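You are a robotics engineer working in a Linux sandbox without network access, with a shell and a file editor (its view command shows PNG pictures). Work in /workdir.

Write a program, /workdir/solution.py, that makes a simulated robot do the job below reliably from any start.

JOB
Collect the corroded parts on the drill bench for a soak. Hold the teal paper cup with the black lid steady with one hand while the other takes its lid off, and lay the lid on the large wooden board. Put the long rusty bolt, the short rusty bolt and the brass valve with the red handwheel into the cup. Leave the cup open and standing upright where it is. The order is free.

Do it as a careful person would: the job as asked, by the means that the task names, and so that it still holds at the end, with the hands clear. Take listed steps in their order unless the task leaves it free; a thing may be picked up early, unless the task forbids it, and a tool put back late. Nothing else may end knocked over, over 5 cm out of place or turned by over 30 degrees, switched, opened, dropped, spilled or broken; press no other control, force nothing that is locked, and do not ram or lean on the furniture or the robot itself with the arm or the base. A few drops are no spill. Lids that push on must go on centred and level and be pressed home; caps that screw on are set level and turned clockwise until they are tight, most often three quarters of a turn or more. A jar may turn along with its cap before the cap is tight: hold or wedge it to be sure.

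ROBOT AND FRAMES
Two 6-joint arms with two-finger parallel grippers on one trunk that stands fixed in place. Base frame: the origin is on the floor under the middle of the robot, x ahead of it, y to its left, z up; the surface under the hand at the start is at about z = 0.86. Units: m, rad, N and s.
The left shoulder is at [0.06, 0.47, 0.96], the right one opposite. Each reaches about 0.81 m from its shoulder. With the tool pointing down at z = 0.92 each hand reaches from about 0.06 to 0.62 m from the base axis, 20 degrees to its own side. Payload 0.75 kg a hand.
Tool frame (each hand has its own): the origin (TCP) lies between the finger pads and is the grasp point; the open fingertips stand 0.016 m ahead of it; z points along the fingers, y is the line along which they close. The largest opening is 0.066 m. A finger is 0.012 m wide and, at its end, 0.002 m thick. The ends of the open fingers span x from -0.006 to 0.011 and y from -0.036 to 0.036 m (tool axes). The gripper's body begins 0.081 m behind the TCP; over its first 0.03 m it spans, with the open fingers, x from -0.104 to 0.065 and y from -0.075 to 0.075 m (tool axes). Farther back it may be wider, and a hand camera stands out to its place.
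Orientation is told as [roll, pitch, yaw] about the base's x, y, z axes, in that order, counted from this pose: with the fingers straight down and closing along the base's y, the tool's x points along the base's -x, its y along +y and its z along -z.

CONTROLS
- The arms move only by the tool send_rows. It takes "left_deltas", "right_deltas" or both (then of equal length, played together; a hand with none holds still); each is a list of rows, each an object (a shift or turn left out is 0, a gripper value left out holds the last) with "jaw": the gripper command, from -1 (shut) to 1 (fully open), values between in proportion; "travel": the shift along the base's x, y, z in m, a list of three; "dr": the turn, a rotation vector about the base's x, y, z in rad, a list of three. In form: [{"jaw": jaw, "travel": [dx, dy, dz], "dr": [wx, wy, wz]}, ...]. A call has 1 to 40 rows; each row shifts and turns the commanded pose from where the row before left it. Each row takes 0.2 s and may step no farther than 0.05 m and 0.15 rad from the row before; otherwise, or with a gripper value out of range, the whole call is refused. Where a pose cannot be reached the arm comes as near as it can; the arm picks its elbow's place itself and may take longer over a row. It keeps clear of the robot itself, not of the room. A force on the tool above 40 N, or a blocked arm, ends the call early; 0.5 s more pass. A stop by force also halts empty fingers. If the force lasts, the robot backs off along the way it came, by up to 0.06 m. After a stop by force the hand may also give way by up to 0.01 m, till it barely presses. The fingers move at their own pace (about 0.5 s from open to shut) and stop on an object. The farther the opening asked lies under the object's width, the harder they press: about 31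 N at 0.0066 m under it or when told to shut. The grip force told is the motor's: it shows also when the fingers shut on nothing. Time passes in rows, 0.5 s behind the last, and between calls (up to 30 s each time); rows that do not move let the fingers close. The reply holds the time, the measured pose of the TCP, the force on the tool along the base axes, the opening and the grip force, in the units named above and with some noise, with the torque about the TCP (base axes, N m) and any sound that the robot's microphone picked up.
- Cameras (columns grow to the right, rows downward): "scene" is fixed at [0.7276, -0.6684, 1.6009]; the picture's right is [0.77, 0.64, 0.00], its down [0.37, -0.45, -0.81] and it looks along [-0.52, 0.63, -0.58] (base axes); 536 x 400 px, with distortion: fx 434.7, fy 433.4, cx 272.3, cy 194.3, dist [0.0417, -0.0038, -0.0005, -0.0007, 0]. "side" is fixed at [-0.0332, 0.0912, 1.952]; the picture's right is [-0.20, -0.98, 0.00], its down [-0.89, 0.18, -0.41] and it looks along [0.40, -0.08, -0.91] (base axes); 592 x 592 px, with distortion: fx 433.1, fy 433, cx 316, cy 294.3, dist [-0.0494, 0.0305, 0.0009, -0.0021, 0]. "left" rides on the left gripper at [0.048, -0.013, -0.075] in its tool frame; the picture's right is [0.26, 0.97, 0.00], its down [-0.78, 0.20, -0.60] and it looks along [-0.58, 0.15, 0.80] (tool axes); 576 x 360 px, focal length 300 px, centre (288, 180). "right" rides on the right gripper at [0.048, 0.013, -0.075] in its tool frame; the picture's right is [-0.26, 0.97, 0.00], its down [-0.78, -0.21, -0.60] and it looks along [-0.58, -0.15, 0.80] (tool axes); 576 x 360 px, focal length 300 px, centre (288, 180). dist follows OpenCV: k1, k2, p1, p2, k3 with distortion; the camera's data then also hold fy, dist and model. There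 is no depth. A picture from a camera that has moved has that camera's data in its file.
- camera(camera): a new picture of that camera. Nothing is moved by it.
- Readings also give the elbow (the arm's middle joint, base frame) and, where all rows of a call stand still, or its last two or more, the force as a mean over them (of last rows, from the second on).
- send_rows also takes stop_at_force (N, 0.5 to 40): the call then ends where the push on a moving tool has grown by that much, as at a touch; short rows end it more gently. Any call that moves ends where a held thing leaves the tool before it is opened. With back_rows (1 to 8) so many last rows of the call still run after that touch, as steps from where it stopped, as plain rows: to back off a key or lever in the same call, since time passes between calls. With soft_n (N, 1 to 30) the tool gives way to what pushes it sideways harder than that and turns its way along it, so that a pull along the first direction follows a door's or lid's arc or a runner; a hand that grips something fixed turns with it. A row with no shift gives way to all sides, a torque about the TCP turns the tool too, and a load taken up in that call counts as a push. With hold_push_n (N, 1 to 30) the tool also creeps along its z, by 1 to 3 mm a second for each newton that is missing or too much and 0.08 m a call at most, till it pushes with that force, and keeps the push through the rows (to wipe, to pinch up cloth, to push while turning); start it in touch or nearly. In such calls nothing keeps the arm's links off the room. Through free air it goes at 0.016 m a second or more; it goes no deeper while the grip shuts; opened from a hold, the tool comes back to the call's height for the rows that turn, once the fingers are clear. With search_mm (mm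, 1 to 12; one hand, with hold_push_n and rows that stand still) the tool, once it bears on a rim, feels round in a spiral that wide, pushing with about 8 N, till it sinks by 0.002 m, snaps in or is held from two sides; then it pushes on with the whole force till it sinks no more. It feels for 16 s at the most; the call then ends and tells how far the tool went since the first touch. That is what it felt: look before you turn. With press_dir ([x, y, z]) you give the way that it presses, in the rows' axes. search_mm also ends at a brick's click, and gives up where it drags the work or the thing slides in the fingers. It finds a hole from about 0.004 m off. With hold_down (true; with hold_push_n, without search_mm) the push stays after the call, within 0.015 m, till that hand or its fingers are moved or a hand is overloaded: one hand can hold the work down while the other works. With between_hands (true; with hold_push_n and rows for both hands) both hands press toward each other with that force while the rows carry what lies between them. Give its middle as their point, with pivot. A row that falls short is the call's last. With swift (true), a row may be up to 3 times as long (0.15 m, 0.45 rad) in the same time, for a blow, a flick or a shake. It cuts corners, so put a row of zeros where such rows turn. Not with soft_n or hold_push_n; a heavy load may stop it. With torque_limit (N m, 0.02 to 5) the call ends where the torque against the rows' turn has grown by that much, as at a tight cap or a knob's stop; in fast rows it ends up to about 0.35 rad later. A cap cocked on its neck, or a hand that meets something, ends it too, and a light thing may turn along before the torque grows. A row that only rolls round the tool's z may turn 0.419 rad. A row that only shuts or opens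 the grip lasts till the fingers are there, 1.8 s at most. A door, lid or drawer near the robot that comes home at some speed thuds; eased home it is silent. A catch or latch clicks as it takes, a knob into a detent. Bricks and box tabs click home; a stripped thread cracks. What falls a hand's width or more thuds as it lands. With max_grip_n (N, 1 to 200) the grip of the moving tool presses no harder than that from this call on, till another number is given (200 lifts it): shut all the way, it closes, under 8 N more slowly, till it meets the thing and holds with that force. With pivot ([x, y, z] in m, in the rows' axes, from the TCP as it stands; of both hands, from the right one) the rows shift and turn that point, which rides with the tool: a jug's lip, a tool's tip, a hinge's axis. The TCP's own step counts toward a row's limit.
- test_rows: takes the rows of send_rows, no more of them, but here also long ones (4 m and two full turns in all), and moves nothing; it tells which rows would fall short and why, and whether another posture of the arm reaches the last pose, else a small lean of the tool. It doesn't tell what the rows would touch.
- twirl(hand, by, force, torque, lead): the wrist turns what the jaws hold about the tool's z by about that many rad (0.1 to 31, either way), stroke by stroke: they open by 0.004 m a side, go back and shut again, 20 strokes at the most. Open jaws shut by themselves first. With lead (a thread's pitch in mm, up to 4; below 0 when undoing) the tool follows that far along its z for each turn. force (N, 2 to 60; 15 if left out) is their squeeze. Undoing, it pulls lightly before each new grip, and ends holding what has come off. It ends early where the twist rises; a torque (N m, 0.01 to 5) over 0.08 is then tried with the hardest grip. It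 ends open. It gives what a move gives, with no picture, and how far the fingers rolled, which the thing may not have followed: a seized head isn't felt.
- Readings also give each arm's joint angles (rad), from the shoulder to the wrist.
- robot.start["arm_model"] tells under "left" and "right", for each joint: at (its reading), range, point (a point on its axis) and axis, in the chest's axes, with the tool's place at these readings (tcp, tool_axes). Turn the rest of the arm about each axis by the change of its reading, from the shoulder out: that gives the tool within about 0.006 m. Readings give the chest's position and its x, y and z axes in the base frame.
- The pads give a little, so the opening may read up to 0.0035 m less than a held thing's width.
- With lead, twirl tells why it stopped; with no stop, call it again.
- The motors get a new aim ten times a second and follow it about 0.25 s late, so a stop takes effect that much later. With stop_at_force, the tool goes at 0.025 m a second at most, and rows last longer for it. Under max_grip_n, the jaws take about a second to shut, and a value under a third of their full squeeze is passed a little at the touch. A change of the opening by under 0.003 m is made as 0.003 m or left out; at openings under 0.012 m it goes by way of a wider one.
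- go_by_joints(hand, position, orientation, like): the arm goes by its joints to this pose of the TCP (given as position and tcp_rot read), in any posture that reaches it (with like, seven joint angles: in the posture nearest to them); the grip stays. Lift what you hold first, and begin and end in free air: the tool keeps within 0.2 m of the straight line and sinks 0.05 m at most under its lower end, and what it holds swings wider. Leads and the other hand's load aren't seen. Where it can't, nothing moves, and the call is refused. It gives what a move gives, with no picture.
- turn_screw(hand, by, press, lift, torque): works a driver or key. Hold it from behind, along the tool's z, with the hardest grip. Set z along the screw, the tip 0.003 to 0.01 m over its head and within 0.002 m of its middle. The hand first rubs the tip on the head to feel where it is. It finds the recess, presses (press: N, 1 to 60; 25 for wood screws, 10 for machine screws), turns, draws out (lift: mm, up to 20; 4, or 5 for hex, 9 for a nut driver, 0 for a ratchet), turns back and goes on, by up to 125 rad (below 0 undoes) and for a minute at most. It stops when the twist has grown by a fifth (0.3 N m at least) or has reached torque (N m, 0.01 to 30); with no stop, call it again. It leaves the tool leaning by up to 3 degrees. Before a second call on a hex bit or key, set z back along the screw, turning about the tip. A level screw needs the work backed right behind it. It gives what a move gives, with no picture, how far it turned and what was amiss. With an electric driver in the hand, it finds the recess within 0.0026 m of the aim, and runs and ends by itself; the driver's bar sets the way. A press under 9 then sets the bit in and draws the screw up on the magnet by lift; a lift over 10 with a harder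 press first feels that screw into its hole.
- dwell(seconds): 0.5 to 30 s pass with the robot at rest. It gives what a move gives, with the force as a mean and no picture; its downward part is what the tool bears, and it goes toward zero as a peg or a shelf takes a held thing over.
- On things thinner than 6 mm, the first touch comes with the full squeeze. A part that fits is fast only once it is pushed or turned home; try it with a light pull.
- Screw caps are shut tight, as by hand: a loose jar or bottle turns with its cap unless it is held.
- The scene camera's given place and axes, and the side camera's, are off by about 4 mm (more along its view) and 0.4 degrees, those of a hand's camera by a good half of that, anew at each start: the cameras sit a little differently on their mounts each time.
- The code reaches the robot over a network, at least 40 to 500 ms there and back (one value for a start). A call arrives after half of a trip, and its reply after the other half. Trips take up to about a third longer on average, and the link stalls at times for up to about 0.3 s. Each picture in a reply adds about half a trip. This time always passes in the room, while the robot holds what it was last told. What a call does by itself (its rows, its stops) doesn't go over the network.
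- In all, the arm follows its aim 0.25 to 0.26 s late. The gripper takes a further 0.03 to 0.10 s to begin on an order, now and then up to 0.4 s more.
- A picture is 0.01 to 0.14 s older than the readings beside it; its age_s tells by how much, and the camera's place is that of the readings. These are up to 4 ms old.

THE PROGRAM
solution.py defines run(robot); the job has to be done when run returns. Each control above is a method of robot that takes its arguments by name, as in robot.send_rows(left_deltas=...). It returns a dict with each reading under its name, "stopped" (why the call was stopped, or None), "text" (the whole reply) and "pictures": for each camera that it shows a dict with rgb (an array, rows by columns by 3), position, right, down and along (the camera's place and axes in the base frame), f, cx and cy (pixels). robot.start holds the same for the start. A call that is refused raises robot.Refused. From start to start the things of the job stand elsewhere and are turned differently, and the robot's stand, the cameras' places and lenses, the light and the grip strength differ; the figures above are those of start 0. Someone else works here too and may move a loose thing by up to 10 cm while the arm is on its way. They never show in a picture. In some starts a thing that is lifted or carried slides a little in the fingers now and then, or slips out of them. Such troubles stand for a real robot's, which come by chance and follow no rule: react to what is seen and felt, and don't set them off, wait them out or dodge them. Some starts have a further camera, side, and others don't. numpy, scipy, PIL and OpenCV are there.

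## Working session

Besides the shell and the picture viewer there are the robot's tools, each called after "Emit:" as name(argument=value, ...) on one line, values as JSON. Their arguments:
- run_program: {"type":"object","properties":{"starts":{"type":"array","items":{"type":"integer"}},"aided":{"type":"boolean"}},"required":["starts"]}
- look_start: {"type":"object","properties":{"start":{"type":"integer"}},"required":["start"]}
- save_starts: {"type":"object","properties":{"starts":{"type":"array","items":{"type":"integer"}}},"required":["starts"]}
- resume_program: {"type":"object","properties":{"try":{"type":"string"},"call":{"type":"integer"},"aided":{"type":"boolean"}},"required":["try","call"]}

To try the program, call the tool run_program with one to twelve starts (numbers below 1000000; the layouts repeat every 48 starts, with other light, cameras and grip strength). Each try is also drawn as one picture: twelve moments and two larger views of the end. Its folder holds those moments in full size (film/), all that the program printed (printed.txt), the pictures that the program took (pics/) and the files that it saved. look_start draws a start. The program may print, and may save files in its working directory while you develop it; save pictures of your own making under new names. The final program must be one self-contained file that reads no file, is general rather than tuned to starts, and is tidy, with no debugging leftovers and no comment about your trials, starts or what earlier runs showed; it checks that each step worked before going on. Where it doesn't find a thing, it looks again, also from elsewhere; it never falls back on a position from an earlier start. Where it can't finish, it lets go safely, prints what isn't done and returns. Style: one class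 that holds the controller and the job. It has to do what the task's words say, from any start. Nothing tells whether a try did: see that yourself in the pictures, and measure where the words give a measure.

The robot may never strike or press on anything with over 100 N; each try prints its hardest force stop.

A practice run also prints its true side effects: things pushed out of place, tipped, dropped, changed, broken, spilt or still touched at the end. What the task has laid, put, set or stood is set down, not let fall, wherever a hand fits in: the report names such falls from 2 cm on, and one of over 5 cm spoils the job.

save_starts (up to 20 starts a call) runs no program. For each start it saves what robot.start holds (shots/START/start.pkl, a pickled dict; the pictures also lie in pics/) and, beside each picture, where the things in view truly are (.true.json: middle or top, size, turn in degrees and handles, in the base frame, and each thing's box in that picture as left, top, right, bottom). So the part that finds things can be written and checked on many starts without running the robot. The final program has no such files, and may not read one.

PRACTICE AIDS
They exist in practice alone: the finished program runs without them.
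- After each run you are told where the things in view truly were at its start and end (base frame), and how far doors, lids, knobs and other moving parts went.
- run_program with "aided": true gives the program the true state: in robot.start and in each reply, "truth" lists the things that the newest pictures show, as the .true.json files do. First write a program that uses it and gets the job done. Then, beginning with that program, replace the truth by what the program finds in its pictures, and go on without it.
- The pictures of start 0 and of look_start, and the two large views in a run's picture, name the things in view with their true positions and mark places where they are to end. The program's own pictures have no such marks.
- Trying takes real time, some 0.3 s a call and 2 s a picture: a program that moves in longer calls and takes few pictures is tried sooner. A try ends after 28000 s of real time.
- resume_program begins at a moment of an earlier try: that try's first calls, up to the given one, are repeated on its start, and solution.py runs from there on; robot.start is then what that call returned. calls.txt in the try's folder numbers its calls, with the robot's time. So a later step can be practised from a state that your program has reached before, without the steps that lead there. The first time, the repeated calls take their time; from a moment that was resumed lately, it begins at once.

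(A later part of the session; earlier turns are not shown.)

```bash
cd /workdir && cat src/c_things.py
```

```text
def on_map(view, mask, height):
    """A view's mask as it falls on the bench's map at a height; hidden cells are left out."""
    pixels = project(view, MAP + (height - TABLE) * UP).astype(np.float32)
    steep = view.place[2] - height > 0.4 * norm(MAP[..., :2] - view.place[:2])
    return steep & (cv2.remap((mask & (view.hidden == 0)).astype(np.uint8), pixels, None, cv2.INTER_NEAREST) > 0)


def closed(mask, gap):
    """A mask on the map with its gaps up to this width filled."""
    return cv2.morphologyEx(mask.astype(np.uint8), cv2.MORPH_CLOSE, np.ones((int(gap / CELL) | 1,) * 2)) > 0


def opened(mask, width):
    """A mask on the map without what is narrower than this."""
    return ~closed(~mask, width)


def wood_evidence(view):
    """For each cell of the map: 1 if the view shows a piece of wood on it, -1 if bare bench, else 0."""
    wood = np.all([closed(on_map(view, view.wood, z), 0.02) for z in (TABLE + 0.003, BOARD_TOP)], axis=0)
    pale = view.bench & (view.red - view.blue < 0.1)
    bare = on_map(view, pale, TABLE) | on_map(view, pale, BOARD_TOP)
    return np.where(wood & (MAP[..., 0] > view.edge + 0.02), 1.0, -1.0 * bare)


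def fit_board(votes):
    """How far each cell of the map lies inside the board that fits the votes best; None if none does."""
    def inside(offsets, angle):
        return (BOARD_SIZE / 2 - np.abs(offsets @ about_z(angle)[:2, :2])).min(-1)

    votes, fits = np.sign(votes), []
    for angle in np.arange(18) * np.pi / 18:
        depth = inside(CELL * np.moveaxis(np.mgrid[-45:46, -45:46], 0, -1), angle)
        within, around = (cv2.filter2D(votes, -1, kernel / kernel.sum(), borderType=cv2.BORDER_CONSTANT)
                          for kernel in (depth > 0, (depth <= 0) & (depth > -0.02)))
        best = np.unravel_index((within - 0.5 * around).argmax(), votes.shape)
        fits.append((within[best] - 0.5 * around[best], within[best], MAP[best][:2], angle))
    _, share, middle, angle = max(fits, key=lambda fit: fit[0])
    return inside(MAP[..., :2] - middle, angle) if share > 0.45 else None


def distances(mask):
    """How far each cell of the map lies inside a mask (m)."""
    return CELL * cv2.distanceTransform(np.pad(mask, 1, "edge").astype(np.uint8), cv2.DIST_L2, 5)[1:-1, 1:-1]


def map_value(field, points):
    cells = np.clip(np.round((points[..., :2] - MAP[0, 0, :2]) / CELL).astype(int), 0, np.array(field.shape) - 1)
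    return field[cells[..., 0], cells[..., 1]]


def drill_evidence(view):
    """How much more dark than bright bench the drill's outline would cover at each of its places (m2)."""
    votes = ((1.0 * view.grey - (view.bench & (view.light > -0.3))) * (view.hidden == 0))[::4, ::4]
    ground = at_height(view, 4 * np.argwhere(np.ones_like(votes))[:, ::-1], TABLE)
    on_bench = (depth_in(view, ground) > 0) & np.all(np.abs(ground[:, :2] - [0.57, 0.5]) < [0.24, 0.6], 1)
    votes *= on_bench.reshape(votes.shape)
    corners = np.array([list(product(*box.reshape(2, 3).T)) for box in DRILL[:3]])
    covered = [votes[reduce(paint_hull, boxes, np.zeros(votes.shape, np.uint8)) > 0].sum()
               for boxes in project(view, DRILL_PLACES[:, None, None] + corners) / 4]
    return covered * (4 * norm(DRILL_PLACES + TABLE * UP - view.place) / view.lens[0, 0]) ** 2


def cover(view, balls, pixels):
    """How much of each pixel the balls cover."""
    radii = balls[:, 3] * view.lens[0, 0] / np.maximum(depth_in(view, balls[:, :3]), 0.02)
    offsets = pixels[:, None] - project(view, balls[:, :3])
    return np.clip(radii + 0.5 - np.sqrt(np.einsum("ijk,ijk->ij", offsets, offsets)), 0, 1)


def fit_part(view, guesses):
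    """Moves the best of the guessed parts till its outline covers the most of its colours.

    Shares of that outline's area: found is on those colours, missed on bare ground, beside left out.
    """
    name, middle = guesses[0].name, np.r_[guesses[0].place, guesses[0].support + 0.015]
    scale = view.lens[0, 0] / max(depth_in(view, middle), 0.05)
    steps = np.arange(-0.13 * scale, 0.13 * scale, max(1, round(0.0018 * scale)))
    pixels = np.round(project(view, middle) + np.stack(np.meshgrid(steps, steps), -1).reshape(-1, 2))
    reach = np.vstack([part_balls(guess) for guess in guesses]) + [0, 0, 0, 0.018]
    pixels = pixels[cover(view, reach[::1 + len(reach) // 60], pixels).max(1) > 0]
    free = view.hidden == 0
    colours = (view.brass, view.wheel) if name == "valve" else (view.rust,)
    inside = at_height(view, pixels, middle[2])[:, 0] - view.edge
    match = np.stack([sample(colour & free, pixels) * (inside > -0.025) for colour in colours], -1)
    ground = np.maximum(sample(view.bench | view.wood, pixels), inside < 0.015)
    ground *= sample(free, pixels) * (1 - match.max(1))
    wheel = PARTS[name].balls[:, 2] > 0.03

    def rated(part, way=0.0, angle=0.0):
        part = SimpleNamespace(**{**vars(part), "place": part.place + way, "heading": part.heading + angle})
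        covered = cover(view, part_balls(part), pixels)
        rim = covered[:, wheel].max(1, initial=0)
        body = covered[:, ~wheel].max(1) * (1 - rim)
        sums = (body @ match.max(1) + rim @ match[:, -1], body @ ground + rim @ (ground + match[:, 0]),
                (1 - body - rim) @ match.max(1))
        part.found, part.missed, part.beside = np.array(sums) / ((body + rim).sum() + 1e-6)
        part.score = sums[0] - sums[1]
        return part

    def refined(part):
        for step in (0.006, 0.003, 0.0015, 0.0007):
            for _ in range(6):
                along = step * level(part.heading)[:2]
                moves = ((along, 0), (along[::-1] * [-1, 1], 0), (0 * along, step / 0.03))
                best = max((rated(part, sign * way, sign * by) for way, by in moves for sign in (1, -1)), key=score)
                if best.score < part.score + 700 * step:    # a bolt with both ends hidden is to stay put
                    break
                part = best
        return part

    score = attrgetter("score")
    part = max(map(refined, sorted(map(rated, guesses), key=score)[-3:]), key=score)
    ring = cover(view, part_balls(part) + [0, 0, 0, 0.01], pixels).max(1) - cover(view, part_balls(part), pixels).max(1)
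    part.clear = ring @ ground / (ring.sum() + 1e-6)
    if name != "valve":
        ends = cover(view, part_balls(part)[[0, -1]] + np.outer([-0.015, 0.018], [*level(part.heading), 0]), pixels)
        part.clear = min(part.clear, 0.2 + (ground @ ends / (ends.sum(0) + 1e-6)).min())
    least, most = (0.5, 0.4) if name == "valve" else (0.7, 0.2)
    if norm(part.place - view.cup[:2]) < 0.1 and part.found > least + 0.12 and part.beside < 0.3:
        part.clear = 1.0                        # the cup hides and shades the ground beside it
    part.whole = min(part.found, part.clear) > least and part.missed < most and part.beside < 0.5
    part.near = view.hand is not None
    return part


def fit_hold(view, name, hold, place, axes):
    """A held part's origin and axes in the tool frame, as it has turned and slid between the fingers."""
    warm = (view.red - view.blue > 0.08) & ~view.teal
    votes = [2 * mask - 1 for mask in (warm, warm & (view.red + view.blue > 0.05))]
    ring, pads = level(np.arange(12) * np.pi / 6), 0.008 * UP
    drums = [(np.roll(np.vstack([radius * ring + end * UP for end in ends]), axis + 1, 1), reddish)
             for axis, *ends, radius, reddish in PARTS[name].drums]

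    def moved(by):
        pivot = about_y(by[1] / 0.04)
        return pivot @ (hold[0] - pads) + pads + by * [1, 0, 1], pivot @ hold[1]

    def score(by):
        (origin, own_axes), shown = moved(by), np.full(warm.shape, -1, np.int8)
        shapes = [(place + (origin + points @ own_axes.T) @ axes.T, reddish) for points, reddish in drums]
        for points, reddish in sorted(shapes, key=lambda shape: -norm(shape[0].mean(0) - view.place)):
            paint_hull(shown, project(view, points), int(reddish))
        return votes[0][shown == 0].sum() + votes[1][shown == 1].sum() - 30000 * norm(by * [1, 0.5, 1])

    best = max(np.array(list(product((-0.01, 0, 0.01), np.arange(-0.03, 0.091, 0.01), (-0.005, 0, 0.005)))), key=score)
    for step in np.repeat((0.004, 0.002, 0.001), 3):
        best = max(best + step * np.array(list(product((0, 1, -1), repeat=3))), key=score)
    return moved(best)


def patches(view, mask, least, most):
    """The pixels of each patch of a mask that lies on the bench and is of about this area (m2)."""
    pixels = np.argwhere(mask & (view.hidden == 0))[:, ::-1]
    if not len(pixels):
        return
    places = at_height(view, pixels, TABLE + 0.015)
    depths, mask = depth_in(view, places), np.zeros_like(mask)
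    steep = view.place[2] - TABLE > 0.45 * norm(places - view.place)
    keep = steep & (depths > 0) & (places[:, 0] > view.edge - 0.025)
    pixels, places, depths = pixels[keep], places[keep], depths[keep]
    mask[pixels[:, 1], pixels[:, 0]] = True
    labels = cv2.connectedComponents(grown(mask, 1).astype(np.uint8))[1][pixels[:, 1], pixels[:, 0]]
    for label in np.flatnonzero(np.bincount(labels) > 8):
        own = labels == label
        x, y, _ = places[own].mean(0)
        if least < np.sum((depths[own] / view.lens[0, 0]) ** 2) < most and view.edge < x < 0.8 and abs(y) < 0.68:
            yield pixels[own]


def rust_patches(view, off_wheel, least):
    """The patches of rust, which is redder than wood in the shade, some pixels off the valve's wheel."""
    return [pixels for pixels in patches(view, view.rust & ~grown(view.wheel, off_wheel), least, 0.003)
            if np.median(sample(view.red + view.blue, pixels)) > (0.1 if view.hand else 0.07)]


def find_parts(view, names, wood):
    """The best fit of each of these parts that a view shows as a whole, on the bench or on the wood."""
    def guess(name, place, heading, roll=0.0):
        return SimpleNamespace(name=name, place=place[:2], heading=heading, roll=roll, support=support)

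    def support_of(pixels):
        return BOARD_TOP if map_value(wood, at_height(view, pixels.mean(0), BOARD_TOP + 0.01)[0]) > 0.01 else TABLE

    fits = []
    for pixels in rust_patches(view, 2, 0.0003) if set(names) - {"valve"} else ():
        support = support_of(pixels)
        points = at_height(view, pixels, support + 0.008)
        along = np.linalg.svd(points - points.mean(0), full_matrices=False)[2][0]
        first, last = np.percentile((points - points.mean(0)) @ along, [1, 99])
        name, half = ("long bolt", 0.054) if last - first > 0.092 else ("short bolt", 0.039)
        if name in names and 0.05 < last - first < 0.14:
            fits.append(fit_part(view, [guess(name, points.mean(0) + by * along, heading_of(along) + flip)
                                        for by in (first + half, last - half) for flip in (0, np.pi)]))
    for pixels in patches(view, view.wheel, 0.00005, 0.002) if "valve" in names else ():
        support, guesses = support_of(pixels), []
        for heading, roll in product(np.arange(12) * np.pi / 6, PARTS["valve"].rolls):
            origin, axes = part_pose(guess("valve", np.zeros(2), heading, roll))
            hub = origin + 0.038 * axes[:, 2]
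            guesses.append(guess("valve", at_height(view, pixels.mean(0), hub[2])[0] - hub, heading, roll))
        fits.append(fit_part(view, guesses))
    return {fit.name: fit for fit in sorted(fits, key=lambda fit: fit.found - fit.missed - fit.beside) if fit.whole}


def find_traces(view, names, wood):
    """Places on the bench that show the colours of these parts."""
    found = chain(patches(view, view.wheel, 0.00015, 0.003) if "valve" in names else (),
                  rust_patches(view, 4, 0.00015) if set(names) - {"valve"} else ())
    places = [at_height(view, pixels.mean(0), TABLE + 0.02)[0, :2] for pixels in found]
    return [place for place in places
            if place[0] < 0.7 and abs(place[1] + 0.1) < 0.5 and map_value(wood, place) < -0.02]


def find_lid(view, near):
    """The middle of the lid if a view shows it lying within 6 cm of a place, else None.

    It is told by the round edge of its top and by that top being smooth and colder in colour than paper.
    """
    cells = 0.001 * np.dstack(np.mgrid[-110:111, -110:111, :1])
    pixels = project(view, near + cells + LID_HEIGHT * UP)
    rise = np.array(np.gradient(sample(view.light, pixels)))
    rise /= np.hypot(np.hypot(*rise), 0.03)
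    radius, (x, y, _) = norm(cells[60:-60, 60:-60]), np.moveaxis(unit(cells[60:-60, 60:-60]), -1, 0)

    def mean(image, where, weight=1.0):
        return cv2.filter2D(image.astype(float), -1, weight * where / where.sum())[50:-50, 50:-50]

    ring = np.abs(radius - LID_TOP) < 0.001
    edge = mean(rise[0] ** 2, ring, x * x) + mean(rise[0] * rise[1], ring, 2 * x * y) + mean(rise[1] ** 2, ring, y * y)
    plain = mean(sample(view.cold, pixels) * (1 - np.sum(rise ** 2, 0)), radius < LID_TOP - 0.005)
    best = np.unravel_index((edge + 2 * plain).argmax(), edge.shape)
    return near + cells[50:-50, 50:-50][best] if edge[best] > 0.6 and plain[best] > 0.45 else None


def through_mouth(view, cup):
    """The pixels that look into the cup, and the area that each covers there (m2)."""
    mouth = on_cup(cup, np.arange(16) * np.pi / 8, CUP_RIM, 0.04)
    depth = depth_in(view, on_cup(cup, 0, CUP_RIM / 2, 0))
    return paint_hull(np.zeros_like(view.hidden), project(view, mouth)) > 0, (depth / view.lens[0, 0]) ** 2


def count_in_cup(view, cup):
    """How many valves and how many bolts a view shows in the cup."""
    inside, area = through_mouth(view, cup)
    rust = cv2.morphologyEx(np.uint8(inside & view.brown & ~grown(view.wheel, 3)), cv2.MORPH_OPEN, np.ones((3, 3)))
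    sizes = area * cv2.connectedComponentsWithStats(rust, connectivity=4)[2][1:, 4]
    return int(area * np.sum(inside & view.brass) > 0.0002), np.sum(sizes > 0.00005)
```

```bash
cd /workdir && cat src/d_controller.py
```

```text
class SoakJob:
    """The controller of both arms, and the job."""

    def __init__(self, robot):
        self.robot = robot
        self.reading = robot.start
        self.cameras = [name for name in robot.start["pictures"] if name not in SIDE]
        self.state = np.zeros(29)
        self.doubt = np.diag(np.square(2 * ARM_DOUBT + [0.03, 0.03, 0.0005, 0.001, 0.001]))
        self.aim = {hand: self.read_joints(hand) for hand in SIDE}
        self.load = {hand: None for hand in SIDE}
        self.colours = {}
        self.views = []                         # the latest ones
        self.drill = None                       # the least and the greatest place that it may have
        self.edge = 0.0                         # the x of the bench's front edge
        self.wood_votes = np.zeros(MAP.shape[:2])
        self.wood = self.wood_votes - 1         # how far each cell of the map lies inside the wood
        self.board = None                       # the same for the board alone
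        self.parts = {}                         # those that have been found on the bench
        self.traces = []                        # places where there may be more
        self.wanted = list(PARTS)               # those that aren't in the cup yet
        self.grip = None                        # that of the part that a hand is busy with
        self.missed = []                        # the grips that have failed
        self.wheel = 0.0                        # the heading of the valve's wheel in the cup
        self.cup_height = CUP_RIM + LID_HEIGHT
        self.cup_home = None
        self.cup_turn = 0.0                     # by how much the cup has been turned since
        self.cup_heading = None                 # that of the left hand when it let go of the cup
        self.cup_held = False
        self.lid_loose = False
        self.lid = None                         # where it lies, once it has been laid down

    # ---------------------------------------------------------------------------- the estimate

    @property
    def cup(self):
        return self.state[CUP_STATE].copy()

    def errors(self, hand):
        return self.state[ARM_STATE[hand]]

    def read_joints(self, hand, place=None):
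        """The joint readings, steadied by the more exact reading of the TCP's place."""
        q = np.delete(self.reading[f"{hand}_joint angles"], 2) * joint_signs(hand)
        jacobian = slope(lambda angles: forward(hand, angles)[0], q)
        miss = self.reading[f"{hand}_position"] - forward(hand, q)[0]
        return q + jacobian.T @ np.linalg.solve(jacobian @ jacobian.T + 0.01 * np.eye(3), miss)

    def joints(self, hand):
        return self.read_joints(hand) + self.errors(hand)[:6]

    def pose(self, hand):
        return forward(hand, self.joints(hand))[:2]

    def opening(self, hand):
        return self.reading[f"{hand}_opening"]

    def holds(self, hand):
        return self.opening(hand) > 0.003 and self.reading[f"{hand}_grasp_force"] > 3

    def is_at(self, hand, place, within):
        return norm(self.pose(hand)[0] - place) < within

    def balls(self, hand):
        return arm_balls(hand, self.joints(hand), self.opening(hand), self.load[hand])

    def learn(self, expected, measured, noise, gate=30.0):
        """An iterated Kalman update; a measurement that contradicts the estimate is turned down."""
        state = self.state
        for _ in range(3):
            jacobian = slope(expected, state)
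            miss = measured - expected(state) + jacobian @ (state - self.state)
            weight = np.linalg.inv(jacobian @ self.doubt @ jacobian.T + noise)
            gain = self.doubt @ jacobian.T @ weight
            state = self.state + gain @ miss
        if miss @ weight @ miss > gate:
            return False
        self.state, self.doubt = state, self.doubt - gain @ jacobian @ self.doubt
        self.doubt = (self.doubt + self.doubt.T) / 2
        return True

    def doubt_cup(self, shift=0.1, lean=0.0):
        self.doubt[CUP_STATE, CUP_STATE] += np.diag(np.square([shift, shift, 0.03 * lean, lean, lean]))

    # --------------------------------------------------------------------------------- looking

    def look(self, camera, picture=None):
        view = make_view(picture or self.call("camera", camera=camera)["pictures"][camera])
        if camera in SIDE:
            seat, seat_axes = camera_mount(camera)
            axes, q = view.axes @ seat_axes.T, self.read_joints(camera)
            exact = [p for p in inverse(camera, view.place - axes @ seat, axes) if np.abs(p - q).max() < 0.02]
            view.hand, view.read_q, view.opening = camera, exact[0] if exact else q, self.opening(camera)
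            self.place_view(view)
            place, axes = self.pose(camera)
            for side in (1, -1):
                paint_hull(view.hidden, project(view, place + finger_points(view.opening, side) @ axes.T))
        for hand in SIDE:
            if hand != camera:
                paint_arm(view, self.balls(hand))
        view.hidden = grown(view.hidden, 5).astype(np.uint8)
        view.squash = self.cup_held * CUP_SQUASH * unit(self.pose("left")[1][:, 1] * [1, 1, 0])
        colours = bench_colours(view)
        unclipped = colours[colours.max(1) < 250]
        if len(unclipped) > 400 or camera not in self.colours and len(unclipped) > 20:
            self.colours.setdefault(camera, []).append(np.median(unclipped, 0))
        bench = np.median(self.colours.get(camera, [BENCH_COLOUR]), 0)
        balance(view, bench * (np.median(colours[:, 1]) / bench[1] if len(colours) > 100 else 1))
        self.views = self.views[-23:] + [view]
        return view

    def place_view(self, view):
        if view.hand:
            view.place, view.axes = camera_pose(view.hand, view.read_q, self.errors(view.hand))

    def sight_cup(self, view, guesses=()):
        """Learns from a hand camera's view of the cup; tells whether it shows the cup at all."""
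        def expected(state):
            place, axes = camera_pose(view.hand, view.read_q, state[ARM_STATE[view.hand]])
            change, cup = view.axes @ axes.T, state[CUP_STATE]
            axis = change @ cup_axes(cup)[:, 2]
            return np.r_[view.place + change @ (cup[:3] - place), axis[:2] / axis[2]]

        outlines = (fit_cup_outline(view, guess, [0.03, 0.03, 0.03, 0.08, 0.08])[0]
                    for guess in [self.cup] + cup_guesses(view))
        for rough in chain(outlines, [self.cup] * self.cup_held, guesses):
            fit = rough is not None and fit_cup_dots(view, rough)
            if not fit:
                continue
            noise = fit[1] + np.diag(np.square([0.0006] * 3 + [0.002] * 2))
            for shift, lean in ((0, 0), (0.1, 0), (0, 0.1)):
                self.doubt_cup(shift, lean)
                if self.learn(expected, fit[0], noise):
                    self.place_view(view)
                    return True
        return False

    def viewpoints(self, hand, target, headings, dips, rolls, distance, low=False):
        """Free arm postures whose camera sees the target between the fingertips, or low in its picture."""
        seat, seat_axes = camera_mount(hand)
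        sight = unit(seat_axes @ ([0.1 * -SIDE[hand], 0.25, 1] if low else [0.04 * -SIDE[hand], -0.12, 1]))
        world, outward = self.world(hand), heading_of(target - SHOULDER[hand])
        found = []
        for heading, dip, roll in product(headings, dips, rolls):
            axes = tool_axes(outward + heading, dip, roll) @ about_y(np.arctan2(-sight[0], sight[2]))
            found += inverse(hand, target - axes @ (seat + distance * sight), axes)
        return [q for q in found if q[2] > 0.75 and abs(q[4]) > 0.2 and self.clearance(hand, q, world) > 0.03]

    # ---------------------------------------------------------------------------- keeping clear

    def world(self, hand, without=(), opening=None):
        """What this hand has to keep clear of; 'without' names what it is meant to touch."""
        other = self.balls(OTHER[hand])
        other[:, 3] = np.maximum(other[:, 3], 0.01)
        balls = [other] + [part_balls(part) for name, part in self.parts.items() if name not in without]
        if self.lid is not None and "lid" not in without:
            balls.append(lid_balls(self.lid + 0.008 * UP, np.eye(3)))
        boxes = [ROOM, DRILL + self.drill] + ([] if "bench" in without else [CLUTTER])
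        return SimpleNamespace(boxes=np.vstack(boxes), balls=np.vstack(balls), opening=opening or self.opening(hand),
                               load=None if "load" in without else self.load[hand], without=without, cup=self.cup)

    def clearance(self, hand, q, world):
        balls = arm_balls(hand, q, world.opening, world.load)
        body = np.vstack([balls[32:32 + len(GRIPPER)], balls[-11:]])
        over_bench, by_cup = (body if name in world.without else balls for name in ("bench", "cup"))
        aside, above = -map_value(self.wood, balls), balls[:, 2] - BOARD_TOP
        to_wood = np.hypot(np.maximum(aside, 0), np.maximum(above, 0)) + np.minimum(np.maximum(aside, above), 0)
        gaps = [(over_bench[:, 2] - over_bench[:, 3]).min() - TABLE, (to_wood - balls[:, 3]).min(),
                gap_to_boxes(np.delete(balls, [-4, -3], 0), world.boxes),
                gap_to_balls(balls, world.balls), gap_to_cup(by_cup, world.cup, self.cup_height)]
        if gap_to_balls(balls[:-11], balls[-11:-5]) < 0 or gap_to_balls(balls[:-11], balls[-4:-2]) < 0:
            gaps.append(-0.01)
        return min(gaps)

    def route(self, hand, goal):
        """Postures that lead to the goal by straight joint moves through free air, or None."""
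        start, world = self.joints(hand), self.world(hand)
        ends = [(forward(hand, q)[0], self.clearance(hand, q, world)) for q in (start, goal)]
        known = {}

        def free(first, last):
            key = first.tobytes() + last.tobytes()
            if key not in known:
                known[key] = all(
                    self.clearance(hand, q, world) > min(0.03, *(
                        gap - 0.004 + 0.15 * norm(forward(hand, q)[0] - place) for place, gap in ends))
                    for q in np.linspace(first, last, 2 + int(norm((last - first) * JOINT_SWEEP) / 0.02)))
            return known[key]

        def near(q):
            lifts = [q + [swing, back, bend, 0, 0, 0] for swing, back, bend in
                     product((0, -0.3, 0.3), (-0.15, -0.35, -0.6), (-0.25, 0, 0.3))]
            return [q] + [p for p in lifts if np.all((p > JOINT_LOW) & (p < JOINT_HIGH))
                          and self.clearance(hand, p, world) > 0.03]

        if free(start, goal):
            return [goal]
        routes = [[start, out, back, goal] for out, back in product(near(start), near(goal))]
        for way in sorted(routes, key=lambda way: norm(np.diff(way, axis=0) * JOINT_SWEEP).sum()):
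            if free(way[0], way[1]) and free(way[2], way[3]) and free(way[1], way[2]):
                return [q for before, q in zip(way, way[1:]) if q is not before]
        return None

    def plan(self, hand, options, world, margin=0.008, keep=4, from_here=False):
        """The best options, each a cost and poses to pass on straight lines, that the arm can follow."""
        start, plans = self.joints(hand), []
        rated = [(option.cost + 0.3 * norm((q - start) * JOINT_SWEEP), q, option)
                 for option in options for q in ([start] if from_here else inverse(hand, *option.poses[0]))]
        for cost, first, option in sorted(rated, key=lambda entry: entry[0]):
            if len(plans) >= keep and cost > sorted(plan.cost for plan in plans)[keep - 1]:
                break
            path = [first]
            for pose in option.poses[0 if from_here else 1:]:
                line = straight(hand, path[-1], *pose)
                if line is None:
                    break
                path += line
            else:
                elbow, wrist = np.abs(path).min(0)[[2, 4]]
                gap = min(self.clearance(hand, q, world) for q in path) if wrist > 0.12 else 0
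                if gap > margin:
                    cost += 20 * max(0.025 - gap, 0) + 5 * max(0.35 - wrist, 0) + 4 * max(BENT - elbow, 0)
                    plans.append(SimpleNamespace(**{**vars(option), "cost": cost, "first": first}))
        return sorted(plans, key=lambda plan: plan.cost)[:keep]

    def begin(self, hand, plans):
        """Brings the arm to the first pose of the best plan that it can get to."""
        return next((plan for plan in plans if self.swing(hand, plan.first)), None)

    # ---------------------------------------------------------------------------------- moving

    def call(self, control, **arguments):
        reply = getattr(self.robot, control)(**arguments)
        self.reading = {**self.reading, **reply}
        if reply["stopped"]:                    # a stop leaves both arms slack where they are
            self.aim = {hand: self.slack_aim(hand) for hand in SIDE}
        for sound in re.findall(r"heard:.*", reply["text"]):
            for word in re.findall(r"pop|snap", sound):
                self.lid_loose = word == "pop"
        return reply

    def slack_aim(self, hand):
        """The motors' aim at which they just bear the arm's weight."""
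        return self.read_joints(hand) + np.mean(joint_play(hand, self.joints(hand)), 0)

    def lead(self, hand, lead, before, q):
        """The motors' lead on the joints that takes up their play for the step to q."""
        (down, up), step = joint_play(hand, q), q - before
        return np.select([step > 4e-4, step < -4e-4], [np.maximum(lead, up), np.minimum(lead, down)], lead)

    def swing(self, hand, goal):
        """Goes to a posture through free air and comes to rest; tells whether it got there."""
        way = self.route(hand, goal)
        if way is None:
            return False
        for stop in way:
            start = self.joints(hand)
            legs = 1 + int(norm((stop - start) * JOINT_SWEEP) / 0.3)
            if not all(self.go_by_joints(hand, q) for q in np.linspace(start, stop, legs + 1)[1:]):
                return False
        self.call("dwell", seconds=0.5)
        return np.abs(self.joints(hand) - goal).max() < 0.15

    def go_by_joints(self, hand, q):
        """One straight move of the joints; by rows if the arm is stretched or the robot finds no way."""
        start = self.joints(hand)
        if min(start[2], q[2]) > BENT:
            with suppress(self.robot.Refused):
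                lead = self.lead(hand, np.mean(joint_play(hand, q), 0), start, q)
                return self.set_aim(hand, q - self.errors(hand)[:6] + lead)
        steps = np.abs(q - start) / [0.05, 0.04, 0.05, 0.1, 0.1, 0.12]
        return self.follow(hand, np.linspace(start, q, 2 + int(steps.max()))[1:])

    def set_aim(self, hand, aim):
        """Lets the robot bring the motors' aim to these joint angles; tells whether it did."""
        place, axes, _ = forward(hand, aim)
        if self.call("go_by_joints", hand=hand, position=place.tolist(),
                     orientation=Rotation.from_matrix(axes @ TOOL_DOWN).as_euler("xyz").tolist(),
                     like=np.insert(aim * joint_signs(hand), 2, 0).tolist())["stopped"]:
            return False
        self.aim[hand] = aim
        return True

    def rest(self, hand):
        return np.abs(self.joints(hand) - REST).max() < 0.15 or self.swing(hand, REST)

    def follow(self, hand, path):
        """Moves along a joint path by rows, going on where one falls short; tells whether it got to its end."""
        for _ in range(3):
            before, offsets, aims = self.joints(hand), self.errors(hand)[:6], []
            down, up = joint_play(hand, before)
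            lead = np.clip(self.aim[hand] + offsets - before, 1.5 * down - 0.02, 1.5 * up + 0.02)
            for q in path:
                lead, before = self.lead(hand, lead, before, q), q
                aims.append(q - offsets + lead)
            if self.drive(hand, aims):
                return True
            if self.reading["stopped"]:
                break
            path = path[min(np.argmin(norm((path - self.joints(hand)) * JOINT_SWEEP)) + 1, len(path) - 1):]
        return False

    def drive(self, hand, aims):
        """Takes the motors' aim through these joint angles."""
        rows = []
        for aim in aims:
            (start, start_axes, _), (place, axes, _) = forward(hand, self.aim[hand]), forward(hand, aim)
            twist = turn_between(start_axes, axes)
            count = 1 + int(max(norm(place - start) / 0.045, norm(twist) / 0.14))
            rows += count * [{"travel": ((place - start) / count).tolist(), "dr": (twist / count).tolist()}]
            self.aim[hand] = aim
        return self.send(hand, rows + [{}])

    def relax(self, hand):
        """Takes off any push that the hand has built up against what it touches."""
        self.drive(hand, [self.slack_aim(hand)])

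    def send(self, hand, rows, **options):
        """Sends rows to a hand; tells whether they all ran."""
        for first in range(0, len(rows), 40):
            reply = self.call("send_rows", **{f"{hand}_deltas": rows[first:first + 40]}, **options)
            if reply["stopped"]:
                return False
            if "out of reach" in reply["text"]:     # the robot has chosen an aim of its own
                self.aim[hand] = self.slack_aim(hand)
                with suppress(self.robot.Refused):
                    self.set_aim(hand, self.aim[hand])
                return False
        return True

    def glide(self, hand, place, axes=None, step=0.02, within=None):
        """Goes on a straight line to a pose, correcting till it is 'within' that of its place."""
        axes = self.pose(hand)[1] if axes is None else axes
        for _ in range(4):
            path = straight(hand, self.joints(hand), place, axes, step, 1.2)
            if path is None or not self.follow(hand, path):
                return False
            if within is None or norm(self.pose(hand)[0] - place) < within:
                break
        return True

    def shift(self, hand, by, step=0.02):
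        return self.glide(hand, self.pose(hand)[0] + by, step=step)

    def open(self, hand, opening=WIDE):
        any(self.send(hand, [{"jaw": min(2 * opening / WIDE - 1, 1)}, {}, {}], max_grip_n=200) for _ in range(2))

    def close(self, hand, force=200):
        """Shuts the fingers with at most this force and tells the opening."""
        any(self.send(hand, [{"jaw": -1}] + 4 * [{}], max_grip_n=force) for _ in range(2))
        for _ in range(6):
            before = self.opening(hand)
            self.send(hand, [{}])
            if abs(self.opening(hand) - before) < 0.0004:
                break
        return self.opening(hand)

    # ----------------------------------------------------------------------------- calibration

    def find_cup(self, views):
        """Sets the cup roughly from any view that shows it."""
        fits = [fit_cup_outline(view, guess, [0.04, 0.04, 0.002, 0.005, 0.005]) + (view,)
                for view in views for guess in cup_guesses(view)]
        fits = [(share + 0.3 * (view is views[0]), cup) for cup, share, view in fits if share > 0.15]
        if fits:
            self.state[CUP_STATE] = [*max(fits, key=lambda fit: fit[0])[1][:2], CUP_FOOT, 0, 0]
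            self.doubt_cup()
        return bool(fits)

    def calibrate(self, hand, count):
        """Looks at the cup from the postures that tell most about the arm's joint offsets."""
        def worth(q):
            def expected(state):
                place, axes = camera_pose(hand, q - self.errors(hand)[:6], state[ARM_STATE[hand]])
                cup = state[CUP_STATE]
                return np.r_[(cup[:3] - place) @ axes / 0.001, cup_axes(cup)[:, 2] @ axes / 0.003]
            jacobian = slope(expected, self.state)
            gain = np.linalg.slogdet(np.eye(6) + jacobian @ self.doubt @ jacobian.T)[1]
            return gain - 2.5 * norm((q - self.joints(hand)) * JOINT_SWEEP)

        sightings, been = 0, []
        for _ in range(2 * count + 2):
            options = []
            for distance in (0.24, 0.32, 0.4):
                if len(options) < 5:
                    options += [q for q in self.viewpoints(hand, self.cup[:3] + 0.085 * UP, (-0.7, -0.35, 0, 0.35, 0.7),
                                                           (0.25, 0.5, 0.75), (-1.5, -0.75, 0, 0.75, 1.5), distance)
                                if all(norm(q - p) > 0.7 for p in been)]
            for q in sorted(options, key=worth, reverse=True)[:8]:
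                if self.swing(hand, q):
                    break
            been.append(self.joints(hand))
            sightings += self.sight_cup(self.look(hand))
            if sightings == count:
                return True
        return False

    def calibrate_camera(self, hand):
        """Learns how the camera sits on its mount from where it sees the open fingers."""
        shifts = np.array([finger_edge_shifts(view) for view in self.views
                           if view.hand == hand and view.opening > WIDE - 0.001])
        for column, row in zip(shifts.T, finger_edge_slopes(hand)):
            seen = column[np.isfinite(column)]
            if len(seen) and np.sum(np.abs(seen - np.median(seen)) < 0.5) >= 2:
                self.learn(lambda state: row[None] @ state[ARM_STATE[hand]][6:], np.median(seen), np.eye(1), gate=16)

    # ------------------------------------------------------------------------ finding the things

    def past_cup(self, view):
        """A copy of a view, placed by the newest estimate, in which the cup counts as hidden."""
        view = SimpleNamespace(**{**vars(view), "hidden": view.hidden.copy(), "edge": self.edge, "cup": self.cup})
        self.place_view(view)
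        outline = on_cup(self.cup, np.arange(12)[:, None] * np.pi / 6, np.array([0, self.cup_height]),
                         np.array([CUP_RADIUS, LID_RADIUS]) + 0.008)
        paint_hull(view.hidden, project(view, outline))
        return view

    def find_drill(self):
        evidence = sum(drill_evidence(self.past_cup(view)) for view in self.views if view.hand != "right")
        places = DRILL_PLACES[evidence > evidence.max() - 0.001]
        self.drill, self.edge = np.r_[places.min(0), places.max(0)], places[:, 0].mean() - DRILL_BACK

    def notice(self, view):
        """Brings the wood's map and the parts' places up to date with a view."""
        view = self.past_cup(view)
        evidence = wood_evidence(view) * (1 if view.hand else 0.6)
        self.wood_votes = np.where(evidence != 0, 0.35 * self.wood_votes + evidence, self.wood_votes)
        wood = opened(closed(self.wood_votes > 0, 0.012), 0.044)
        wood |= self.board is not None and self.board > 0
        self.wood = np.minimum(distances(wood), 1) - np.minimum(distances(~wood), 1)
        for name, part in list(self.parts.items()):
            if view.hand and part.near and in_picture(view, part_pose(part)[0]):
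                fit = fit_part(view, [part])
                if fit.found > 0.3 and fit.missed < 0.3 * fit.found:
                    self.parts[name] = fit
                elif fit.missed > max(0.25, fit.found):
                    del self.parts[name]
        names = [name for name in self.wanted if name not in self.parts or view.hand and not self.parts[name].near]
        for name, fit in find_parts(view, names, self.wood).items():
            if all(gap_to_balls(part_balls(fit), part_balls(part)) > -0.006
                   for other, part in self.parts.items() if other != name and part.near):
                self.parts[name] = fit
        self.traces = find_traces(view, set(names) - set(self.parts), self.wood) + self.traces

    def look_at(self, place, distance=0.32, plumb=False):
        """A view down on a place (on the bench, if no height is given) by a free hand, from a new side."""
        target, options = np.r_[place, TABLE][:3], []
        dips, weight = ((1.25, 1.4, 1.55), 6) if plumb else ((0.9, 1.1, 1.4), 0.7)
        for hand in ("right",) if self.cup_held else SIDE:
            for q in self.viewpoints(hand, target, (-0.6, 0, 0.6), dips, (-2.4, -1.5, 0, 1.5, 2.4), distance, plumb):
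                eye = camera_pose(hand, q - self.errors(hand)[:6], self.errors(hand))[0]
                sight = np.c_[np.linspace(eye, target, 12), np.full(12, 0.04)]
                behind_cup = gap_to_cup(sight, self.cup, CUP_RIM) < 0
                stale = any(norm(view.place - eye) < 0.05 for view in self.views[-8:])
                way, slant = norm((q - self.joints(hand)) * JOINT_SWEEP), norm((eye - target)[:2]) / distance
                options.append((way + behind_cup + stale + 0.4 * (hand == "left") + weight * slant, hand, q))
        for _, hand, q in sorted(options, key=lambda option: option[0])[:6]:
            if self.swing(hand, q):
                view = self.look(hand)
                self.notice(view)
                if hand == "left":
                    self.rest("left")
                return view
        return None

    def survey(self, names, near=None):
        """Looks about till these parts have been seen from close by; tells whether they all were."""
        self.traces = []
        for camera in self.cameras:
            self.notice(self.look(camera))
        spots, visited = ([] if near is None else [near]) + list(SEARCH_SPOTS + [self.edge, 0]), []
        while spots and not all(name in self.parts and self.parts[name].near for name in names):
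            rough = [part for part in self.parts.values() if part.name in names and not part.near]
            known = visited + [part.place for part in self.parts.values()]
            traces = [place for place in self.traces if all(norm(place - other) > 0.06 for other in known)]
            visited.append(rough[0].place if rough else traces[0] if traces else spots.pop(0))
            self.look_at(visited[-1])
            if rough and self.parts[rough[0].name] is rough[0]:
                spots.insert(0, self.parts.pop(rough[0].name).place)
            spots = spots[:30 - len(visited)]
        return all(name in self.parts for name in names)

    def find_board(self):
        """Looks about for the board, and at it from close by."""
        for spot in [None, *(SEARCH_SPOTS[::-1] + [self.edge, 0])]:
            if spot is not None:
                self.look_at(spot, 0.36)
            if self.wood.max() > 0.045:
                self.look_at(MAP[self.wood > self.wood.max() - 0.01].mean(0), 0.36)
                self.board = fit_board(self.wood_votes)
                if self.board is not None:
                    self.wood = np.maximum(self.wood, self.board)
                    return True
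        return False

    def board_stays(self):
        """Looks whether the board still lies where it did, and fits it anew if not."""
        for camera in self.cameras + ["right"]:
            self.notice(self.look(camera))
        board = fit_board(self.wood_votes)
        if board is None or np.abs(board - self.board)[self.board > 0].max() < 0.025:
            return True
        self.board = board
        return False
```

```bash
cd /workdir && cat devrun.py && cat lg2.sh && sed -n 225,300p src/e_job.py
```

```text
"""dev wrapper: builds the program from src/ and adds logging against the truth"""
import glob,pickle,time,traceback,sys
exec(compile(''.join(open(f).read() for f in sorted(glob.glob('/workdir/src/[a-y]_*.py'))),'/workdir/main.py','exec'))
open('/workdir/main.py','w').write(''.join(open(f).read() for f in sorted(glob.glob('/workdir/src/[a-z]_*.py'))))
np.set_printoptions(precision=4,suppress=True,linewidth=220)
A=np.array
SHORT={'paper coffee cup':'cup','cup lid':'lid','oak board':'board','long rusty bolt':'long bolt','short rusty bolt':'short bolt','tarnished brass valve':'valve'}
def mm(v): return str((A(v)*1000).round(0).astype(int).tolist()).replace(' ','')
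class Dev(SoakJob):
    def __init__(s,robot):
        s.truth={}; s.n=0; s.depth=0; s.keep=[]; s.watch=()
        if 'pictures' not in robot.start or 'scene' not in robot.start['pictures']: robot.start['pictures']={'scene':None,'side':None}
        s.take(robot.start); super().__init__(robot)
    def take(s,r):
        for t in r.get('truth',[]): s.truth[SHORT.get(t['name'],t['name'])]=t
    def p(s,*a):
        with open('log.txt','a') as f: print(f"{s.n:3d} {s.reading['time']:5.0f}"+' '*s.depth,*a,file=f)
    def tr(s,*names): return ' '.join(f"{n}{mm(s.truth[n]['centre'])}y{s.truth[n]['yaw']:.0f}t{s.truth[n]['tilt']}" for n in names or ('cup','lid') if n in s.truth)
    def show(s,h,tag=''):
        p,R=s.pose(h); s.p(tag,h[0],mm(p),'F',np.round(s.reading[h+'_contact_force'],0),'op',s.opening(h),s.reading[h+'_grasp_force'],s.tr(*s.watch))
    def call(s,control,**k):
        try: r=super().call(control,**k)
        except s.robot.Refused as e: s.p('REFUSED',control,e,*([np.degrees(s.joints(k['hand'])).round(),np.degrees(np.delete(k['like'],2)*joint_signs(k['hand'])).round()] if 'hand' in k else [])); raise
        s.n+=1; s.take(r)
        extra=[l for l in r['text'].split('\n') if not l.startswith(('left_','right_','time','chest','stops so far')) and 'joints allow' not in l and control!='camera']
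        if extra or r['stopped']: s.p('NOTE',control,(r['stopped'] or '')[:50],[e[:50] for e in extra if 'stopped' not in e],*([mm(s.pose(k['hand'])[0]),np.degrees(s.joints(k['hand'])).round(),s.reading[k['hand']+'_contact_force']] if 'hand' in k else []))
        s.track(control)
        for l in r['text'].split('\n'):
            if 'out of reach' in l:
                h=l.split()[0]; s.p('REACH',l[l.index('can:')+4:][:200],'q',np.degrees(s.read_joints(h)).round(),'aim',np.degrees(s.aim[h]).round(),'rows',len(k.get(h+'_deltas',[])))
        return r
    def track(s,control):
        name=s.watch[1] if len(s.watch)>1 else 'lid'; t=s.truth.get(name)
        for h in SIDE:
            if t and s.opening(h)<.034 and s.reading[h+'_grasp_force']>5:
                p,R=s.pose(h); c=(A(t['centre'])-p)@R
                if norm(c)<.1 and (getattr(s,'inhand',None) is None or norm(c-s.inhand)>.009): s.inhand=c; s.p('inhand',name,control,mm(c),'op',s.opening(h),s.reading[h+'_grasp_force'],'dip',round(np.degrees(np.arcsin(-R[2,2]))),'xup',round(R[2,0],2),'t',t['tilt'])
    def look(s,camera,picture=None):
        v=super().look(camera,picture); v.camera=camera; v.n=s.n; v.truth=dict(s.truth); return v
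    def sight_cup(s,v,*a):
        c=s.cup; ok=super().sight_cup(v,*a)
        if a: s.p('BACKED z',mm(s.pose('left')[0][2]-TABLE),'lead',mm(norm(s.cup[:2]-s.pose('left')[0][:2])))
        s.p('sight',v.camera,ok,norm(s.cup-c)>.02,mm(on_cup(s.cup,0,.0785,0)),np.degrees(s.cup[3:]).round(1),s.tr('cup')); return ok
    def cal(s):
        for h in SIDE:
            e=s.errors(h); sd=np.sqrt(np.diag(s.doubt))[ARM_STATE[h]]; s.p('cal',h,np.degrees(e[:6]).round(2),(e[6:9]*1000).round(1),'sd',np.degrees(sd[:6]).round(2),(sd[6:9]*1000).round(1))
    def dump(s,name='snap'):
        d={k:v for k,v in vars(s).items() if k not in('robot','views','keep') and not callable(v)}; d['reading']={k:v for k,v in s.reading.items() if k!='pictures'}
        pickle.dump(d,open(name+'.pkl','wb'))
    def restore(s,path):
        d=pickle.load(open(path,'rb')); d.pop('reading'); vars(s).update(d)
    def dump_views(s):
        for v in s.views: s.place_view(v)
        pickle.dump(s.colours,open('colours.pkl','wb'))
        pickle.dump([{k:(x.astype(np.uint8) if k=='rgb' else x) for k,x in vars(v).items() if k not in('light','red','blue','teal','bench','wood','grey','cold','brown','rust','brass','wheel')} for v in s.views],open('views.pkl','wb'))
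def _short(x):
    if isinstance(x,SimpleNamespace): return '{'+' '.join(f'{k}={v:.2f}' for k,v in vars(x).items() if k in('end','roll','tilt','lean','heading') )+'}' if not hasattr(x,'rgb') else 'view'
    if isinstance(x,np.ndarray): return mm(x) if x.size<4 else '..'
    return '' if callable(x) else str(x)
def _wrap(n):
    f=getattr(SoakJob,n)
    def g(s,*a,**k):
        if n=='pick': s.watch=('cup',a[1])
        elif n in('take_lid','lay_lid','hold_cup','move_cup'): s.watch=()
        s.depth+=1; t0=time.process_time(); n0=s.n
        try: r=f(s,*a,**k)
        finally: s.depth-=1
        if s.n>n0 or r is False or r is None: s.p(f'<{n}({",".join(map(_short,a))})',_short(r),f'from {n0}',s.tr(*s.watch) if n not in('look_at','survey','calibrate','rest') else '')
        if n=='lies_in_cup': s.p('INCUP',s.views[-1].n,round(np.degrees(s.wheel)),*[k[0]+mm((A(s.truth[k]['centre'])-s.truth['cup']['centre']+[0,0,.941])@about_z(s.wheel))+f"y{s.truth[k]['yaw']:.0f}t{s.truth[k]['tilt']}" for k in PARTS if (k==a[0] or k not in s.wanted) and k in s.truth])
        if n=='calibrate' and a[0]=='right' and a[1]>1: s.cal()
        if n in('prepare',): s.p('drill',mm(s.drill),s.truth.get('drill press table',{}).get('centre')); s.dump('prep')
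        if n in('hold_cup','bring_cup_in_reach','open_cup','collect') and s.n>n0: s.dump(f'snap{s.n}')
        return r
    setattr(Dev,n,g)
for _n in 'prepare calibrate survey find_board look_at hold_cup release_cup move_cup regrip_cup bring_cup_in_reach take_lid lay_lid lid_on_board open_cup pick put_in_cup free_from_part hand_for collect rest leave_cup lies_in_cup draw_lid cup_stays'.split(): _wrap(_n)
def _notice(s,v):
    old=dict(s.parts); SoakJob.notice(s,v); out=[]
    for n in PARTS:
        p=s.parts.get(n); t=s.truth.get(n)
        if p is not old.get(n):
            if p is None: out.append(n[0]+':LOST'); continue
            a=(np.degrees(p.heading)-t['yaw'])%360-180 if t else 0
            if n=='valve': a=(a+90)%180-90
            out.append(f"{n[0]}:{mm(p.place-t['centre'][:2]) if t else '?'}{a:.0f}d"+(f' r{p.roll:.0f}' if p.roll else '')+f' f{p.found:.2f}m{p.missed:.2f}b{p.beside:.2f}c{p.clear:.2f}')
    v.noticed=(s.cup,s.cup_height,old); s.p('notice',v.camera,f'w{s.wood.max():.3f}',*out)
Dev.notice=_notice
def _stays(s,g):
    h=g.hand; old=s.load[h].copy(); r=SoakJob.hold_stays(s,g); v=s.views[-1]; v.tag='hover'; v.name=g.name; v.load=old; v.tool=s.pose(h)
    s.p('hover' if r else 'SLID',g.name,mm(norm(s.load[h]-old).max()),'dip',np.degrees(np.arcsin(-np.cos(g.end)*g.hold[1][2,0])).round(),'q',np.degrees(s.joints(h)[2:5]).round(),'F',norm(s.reading[h+'_contact_force']).round())
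    return r
Dev.hold_stays=_stays
def _into(s):
    v=SoakJob.look_into_cup(s)
    if v: v.tag='incup'; v.cup=s.cup; v.wheel_heading=s.wheel; s.p('shows',v.camera,*count_in_cup(v,s.cup),mm(v.place-on_cup(s.cup,0,CUP_RIM,0)),'cold',(v.cold&(v.light<-.25))[through_mouth(v,s.cup)[0]].mean().round(2))
    return v
Dev.look_into_cup=_into
def _gbj(s,h,q):
    if s.load[h] is not None:
        xs=[(lambda p,R,_:(p+R@s.load[h][:,:3].mean(0)))(*forward(h,k)) for k in np.linspace(s.joints(h),q,8)]; k=min(xs,key=lambda p:p[0])
        if k[0]<.30: s.p('OFFBENCH',mm(k))
    return SoakJob.go_by_joints(s,h,q)
Dev.go_by_joints=_gbj
def _close(s,h,*a):
    r=SoakJob.close(s,h,*a); s.show(h,'closed'); return r
Dev.close=_close
import os
START=int((re.findall(r'start(\d+)',os.getcwd()) or [0])[0])
SWING=range(226,237)
_pick=Dev.pick
def _swing(s,h,name):
    g=_pick(s,h,name)
    if g and name=='valve' and START in SWING and not getattr(s,'swung',0):
        s.swung=1
        for f in (16,13,11,9,7,5,4,3):
            s.send(h,[{'jaw':-1}]+3*[{}],max_grip_n=f); s.show(h,f'EASE{f}')
            if s.truth['valve']['tilt']>(35,70)[START%2] or not s.holds(h): break
        s.send(h,[{'jaw':-1}]+3*[{}],max_grip_n=200); s.show(h,'EASED')
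    return g
Dev.pick=_swing
_open=Dev.open
def _op(s,h,*a):
    held=s.grip is not None and s.grip.hand==h and s.holds(h)
    if held: s.show(h,'letgo')
    _open(s,h,*a)
    if held: s.show(h,'opened')
Dev.open=_op
def _attempt(s,step,*a):
    try: return step(*a)
    except Exception: s.p('ERROR',traceback.format_exc()[-900:]); print('ERROR in',step); return False
Dev.attempt=_attempt
def main(robot,f=None):
    j=Dev(robot)
    try: (f or Dev.work)(j)
    except Exception: j.p(traceback.format_exc()); raise
    finally: j.p('END',j.wanted,f'cpu{time.process_time():.0f}',j.tr('cup','lid',*PARTS)); j.dump_views()
#!/bin/bash
# lg2.sh N: only the unusual lines of the last N logs
for r in $(ls -d runs/* | tail -$1); do echo "== $r $(tail -1 $r/printed.txt)"; grep -E "NOTE.*(stopped|thud|short|snap)|BACKED|ERROR|END|<pick.* None|<move_cup|SLID|<take_lid.*False|<draw_lid|<lay_lid.*False|<put_in_cup.*False|<lies_in_cup.*False|<survey.*False|<hold_cup.*False|<hand_for.*(None|left)|<calibrate.*False|<cup_stays.*False|<lid_on_board.*False" $r/log.txt | sed -E 's/  +/ /g; s/ from [0-9]+//; s/\{[^}]*\}//' | sed -E '/END/! s/ cup\[[^ ]*//' | cut -c1-${W:-175}; done
            self.lid = on_cup(self.cup, 0, CUP_RIM, 0)
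            return False
        self.load["right"] = lid_balls(LID_LEAD * UP, np.eye(3)[:, [0, 2, 1]])
        self.lid, self.cup_height = None, CUP_RIM
        return True

    def holds_lid(self):
        return self.holds("right") and 0.011 < self.opening("right") < 0.022

    def lay_plans(self, room, height):
        """Ways to lay the lid at a height, well inside a region of the map, and to draw the finger from under it."""
        options, upper = [], np.sign(self.pose("right")[1][2, 1])
        spots = sorted(MAP[::3, ::3][room[::3, ::3] > LID_RADIUS], key=lambda spot: norm(spot - SHOULDER["right"]))
        for spot, by, dip in product(spots[:12] + spots[12::1 + len(spots) // 40],
                                     (0, 0.17, -0.17, 0.35, -0.35, 0.6, -0.6, 0.9, -0.9), (0.45, 0.55, 0.7)):
            spot = np.r_[spot[:2], height]
            heading = heading_of(spot - SHOULDER["right"]) + by
            both = [tool_axes(heading, dip, roll) for roll in (np.pi / 2, -np.pi / 2)]
            axes = max(both, key=lambda axes: upper * axes[2, 1])
            edge = spot + (LID_RADIUS + 0.005) * level(heading) + 0.003 * UP
            place = edge - (LID_LEAD + LID_RADIUS) * axes[:, 2] + 0.008 * upper * axes[:, 1]
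            back = place - 0.07 * level(heading)
            options.append(SimpleNamespace(
                spot=spot, cost=0.3 * abs(by) + 3 * dip + norm(spot - SHOULDER["right"]) - 40 * map_value(room, spot),
                poses=[(place + 0.06 * UP, axes), (place, axes), (back, axes), (back + 0.06 * UP, axes)]))
        return self.plan("right", options, self.world("right", ("bench", "load"), WIDE), 0.004)

    def lay_lid(self, height):
        """Sets the lid's far edge down and lowers its near edge on the opening finger."""
        plan = self.begin("right", self.lay_plans(self.board if height == BOARD_TOP else self.bare_bench(), height))
        if plan is None or not (self.board_stays() and self.holds_lid()):
            return False
        self.glide("right", plan.poses[1][0] + 0.012 * UP, plan.poses[1][1], step=0.01, within=0.002)
        self.glide("right", *plan.poses[1], step=0.004)
        for opening in (0.025, 0.04, 0.055, WIDE):
            self.open("right", opening)
        self.load["right"], self.lid = None, plan.spot
        for pose in plan.poses[2:]:
            self.glide("right", *pose, step=0.005)
        return True

    def lid_on_board(self):
        """Looks for the laid lid and draws it in if it juts over the board's edge; tells whether it lies on it."""
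        spot, inside = self.lid, 0.0
        for _ in range(0 if spot is None else 4):
            view = self.look_at(self.lid)
            lid = view and find_lid(view, self.lid)
            if lid is not None:
                self.lid, inside = lid, map_value(self.board, lid)
                if not 0 < inside < LID_RADIUS:
                    break
                self.draw_lid(spot, heading_of(lid - SHOULDER["right"]))
        return inside > LID_RADIUS / 2

    def open_cup(self):
        """Takes the lid off the held cup and lays it down; tells whether the cup is open."""
        if not self.hold_cup():
            return False
        self.cup_home = self.cup[:2]
        for press in (0, 0.001, 0.002, 0.001, 0.003, 0.002, 0.004, 0.005):
            if (self.lid_loose or self.bring_cup_in_reach()) and self.take_lid(press):
                return self.free_from_lid()
            if self.lid_loose and self.lid is None and self.cup_is_open():
                self.cup_height = CUP_RIM
                return True
            if not (self.lid_loose or self.regrip_cup() or self.hold_cup()):
                break
        return False

    def free_from_lid(self):
        """Lays a held lid on the board, or else on the bench; tells whether the hand is free of it."""
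        for height in 4 * [BOARD_TOP] + 2 * [TABLE]:
            if self.holds_lid():
                self.lay_lid(height)
        if not self.holds_lid():
            self.load["right"] = None
```

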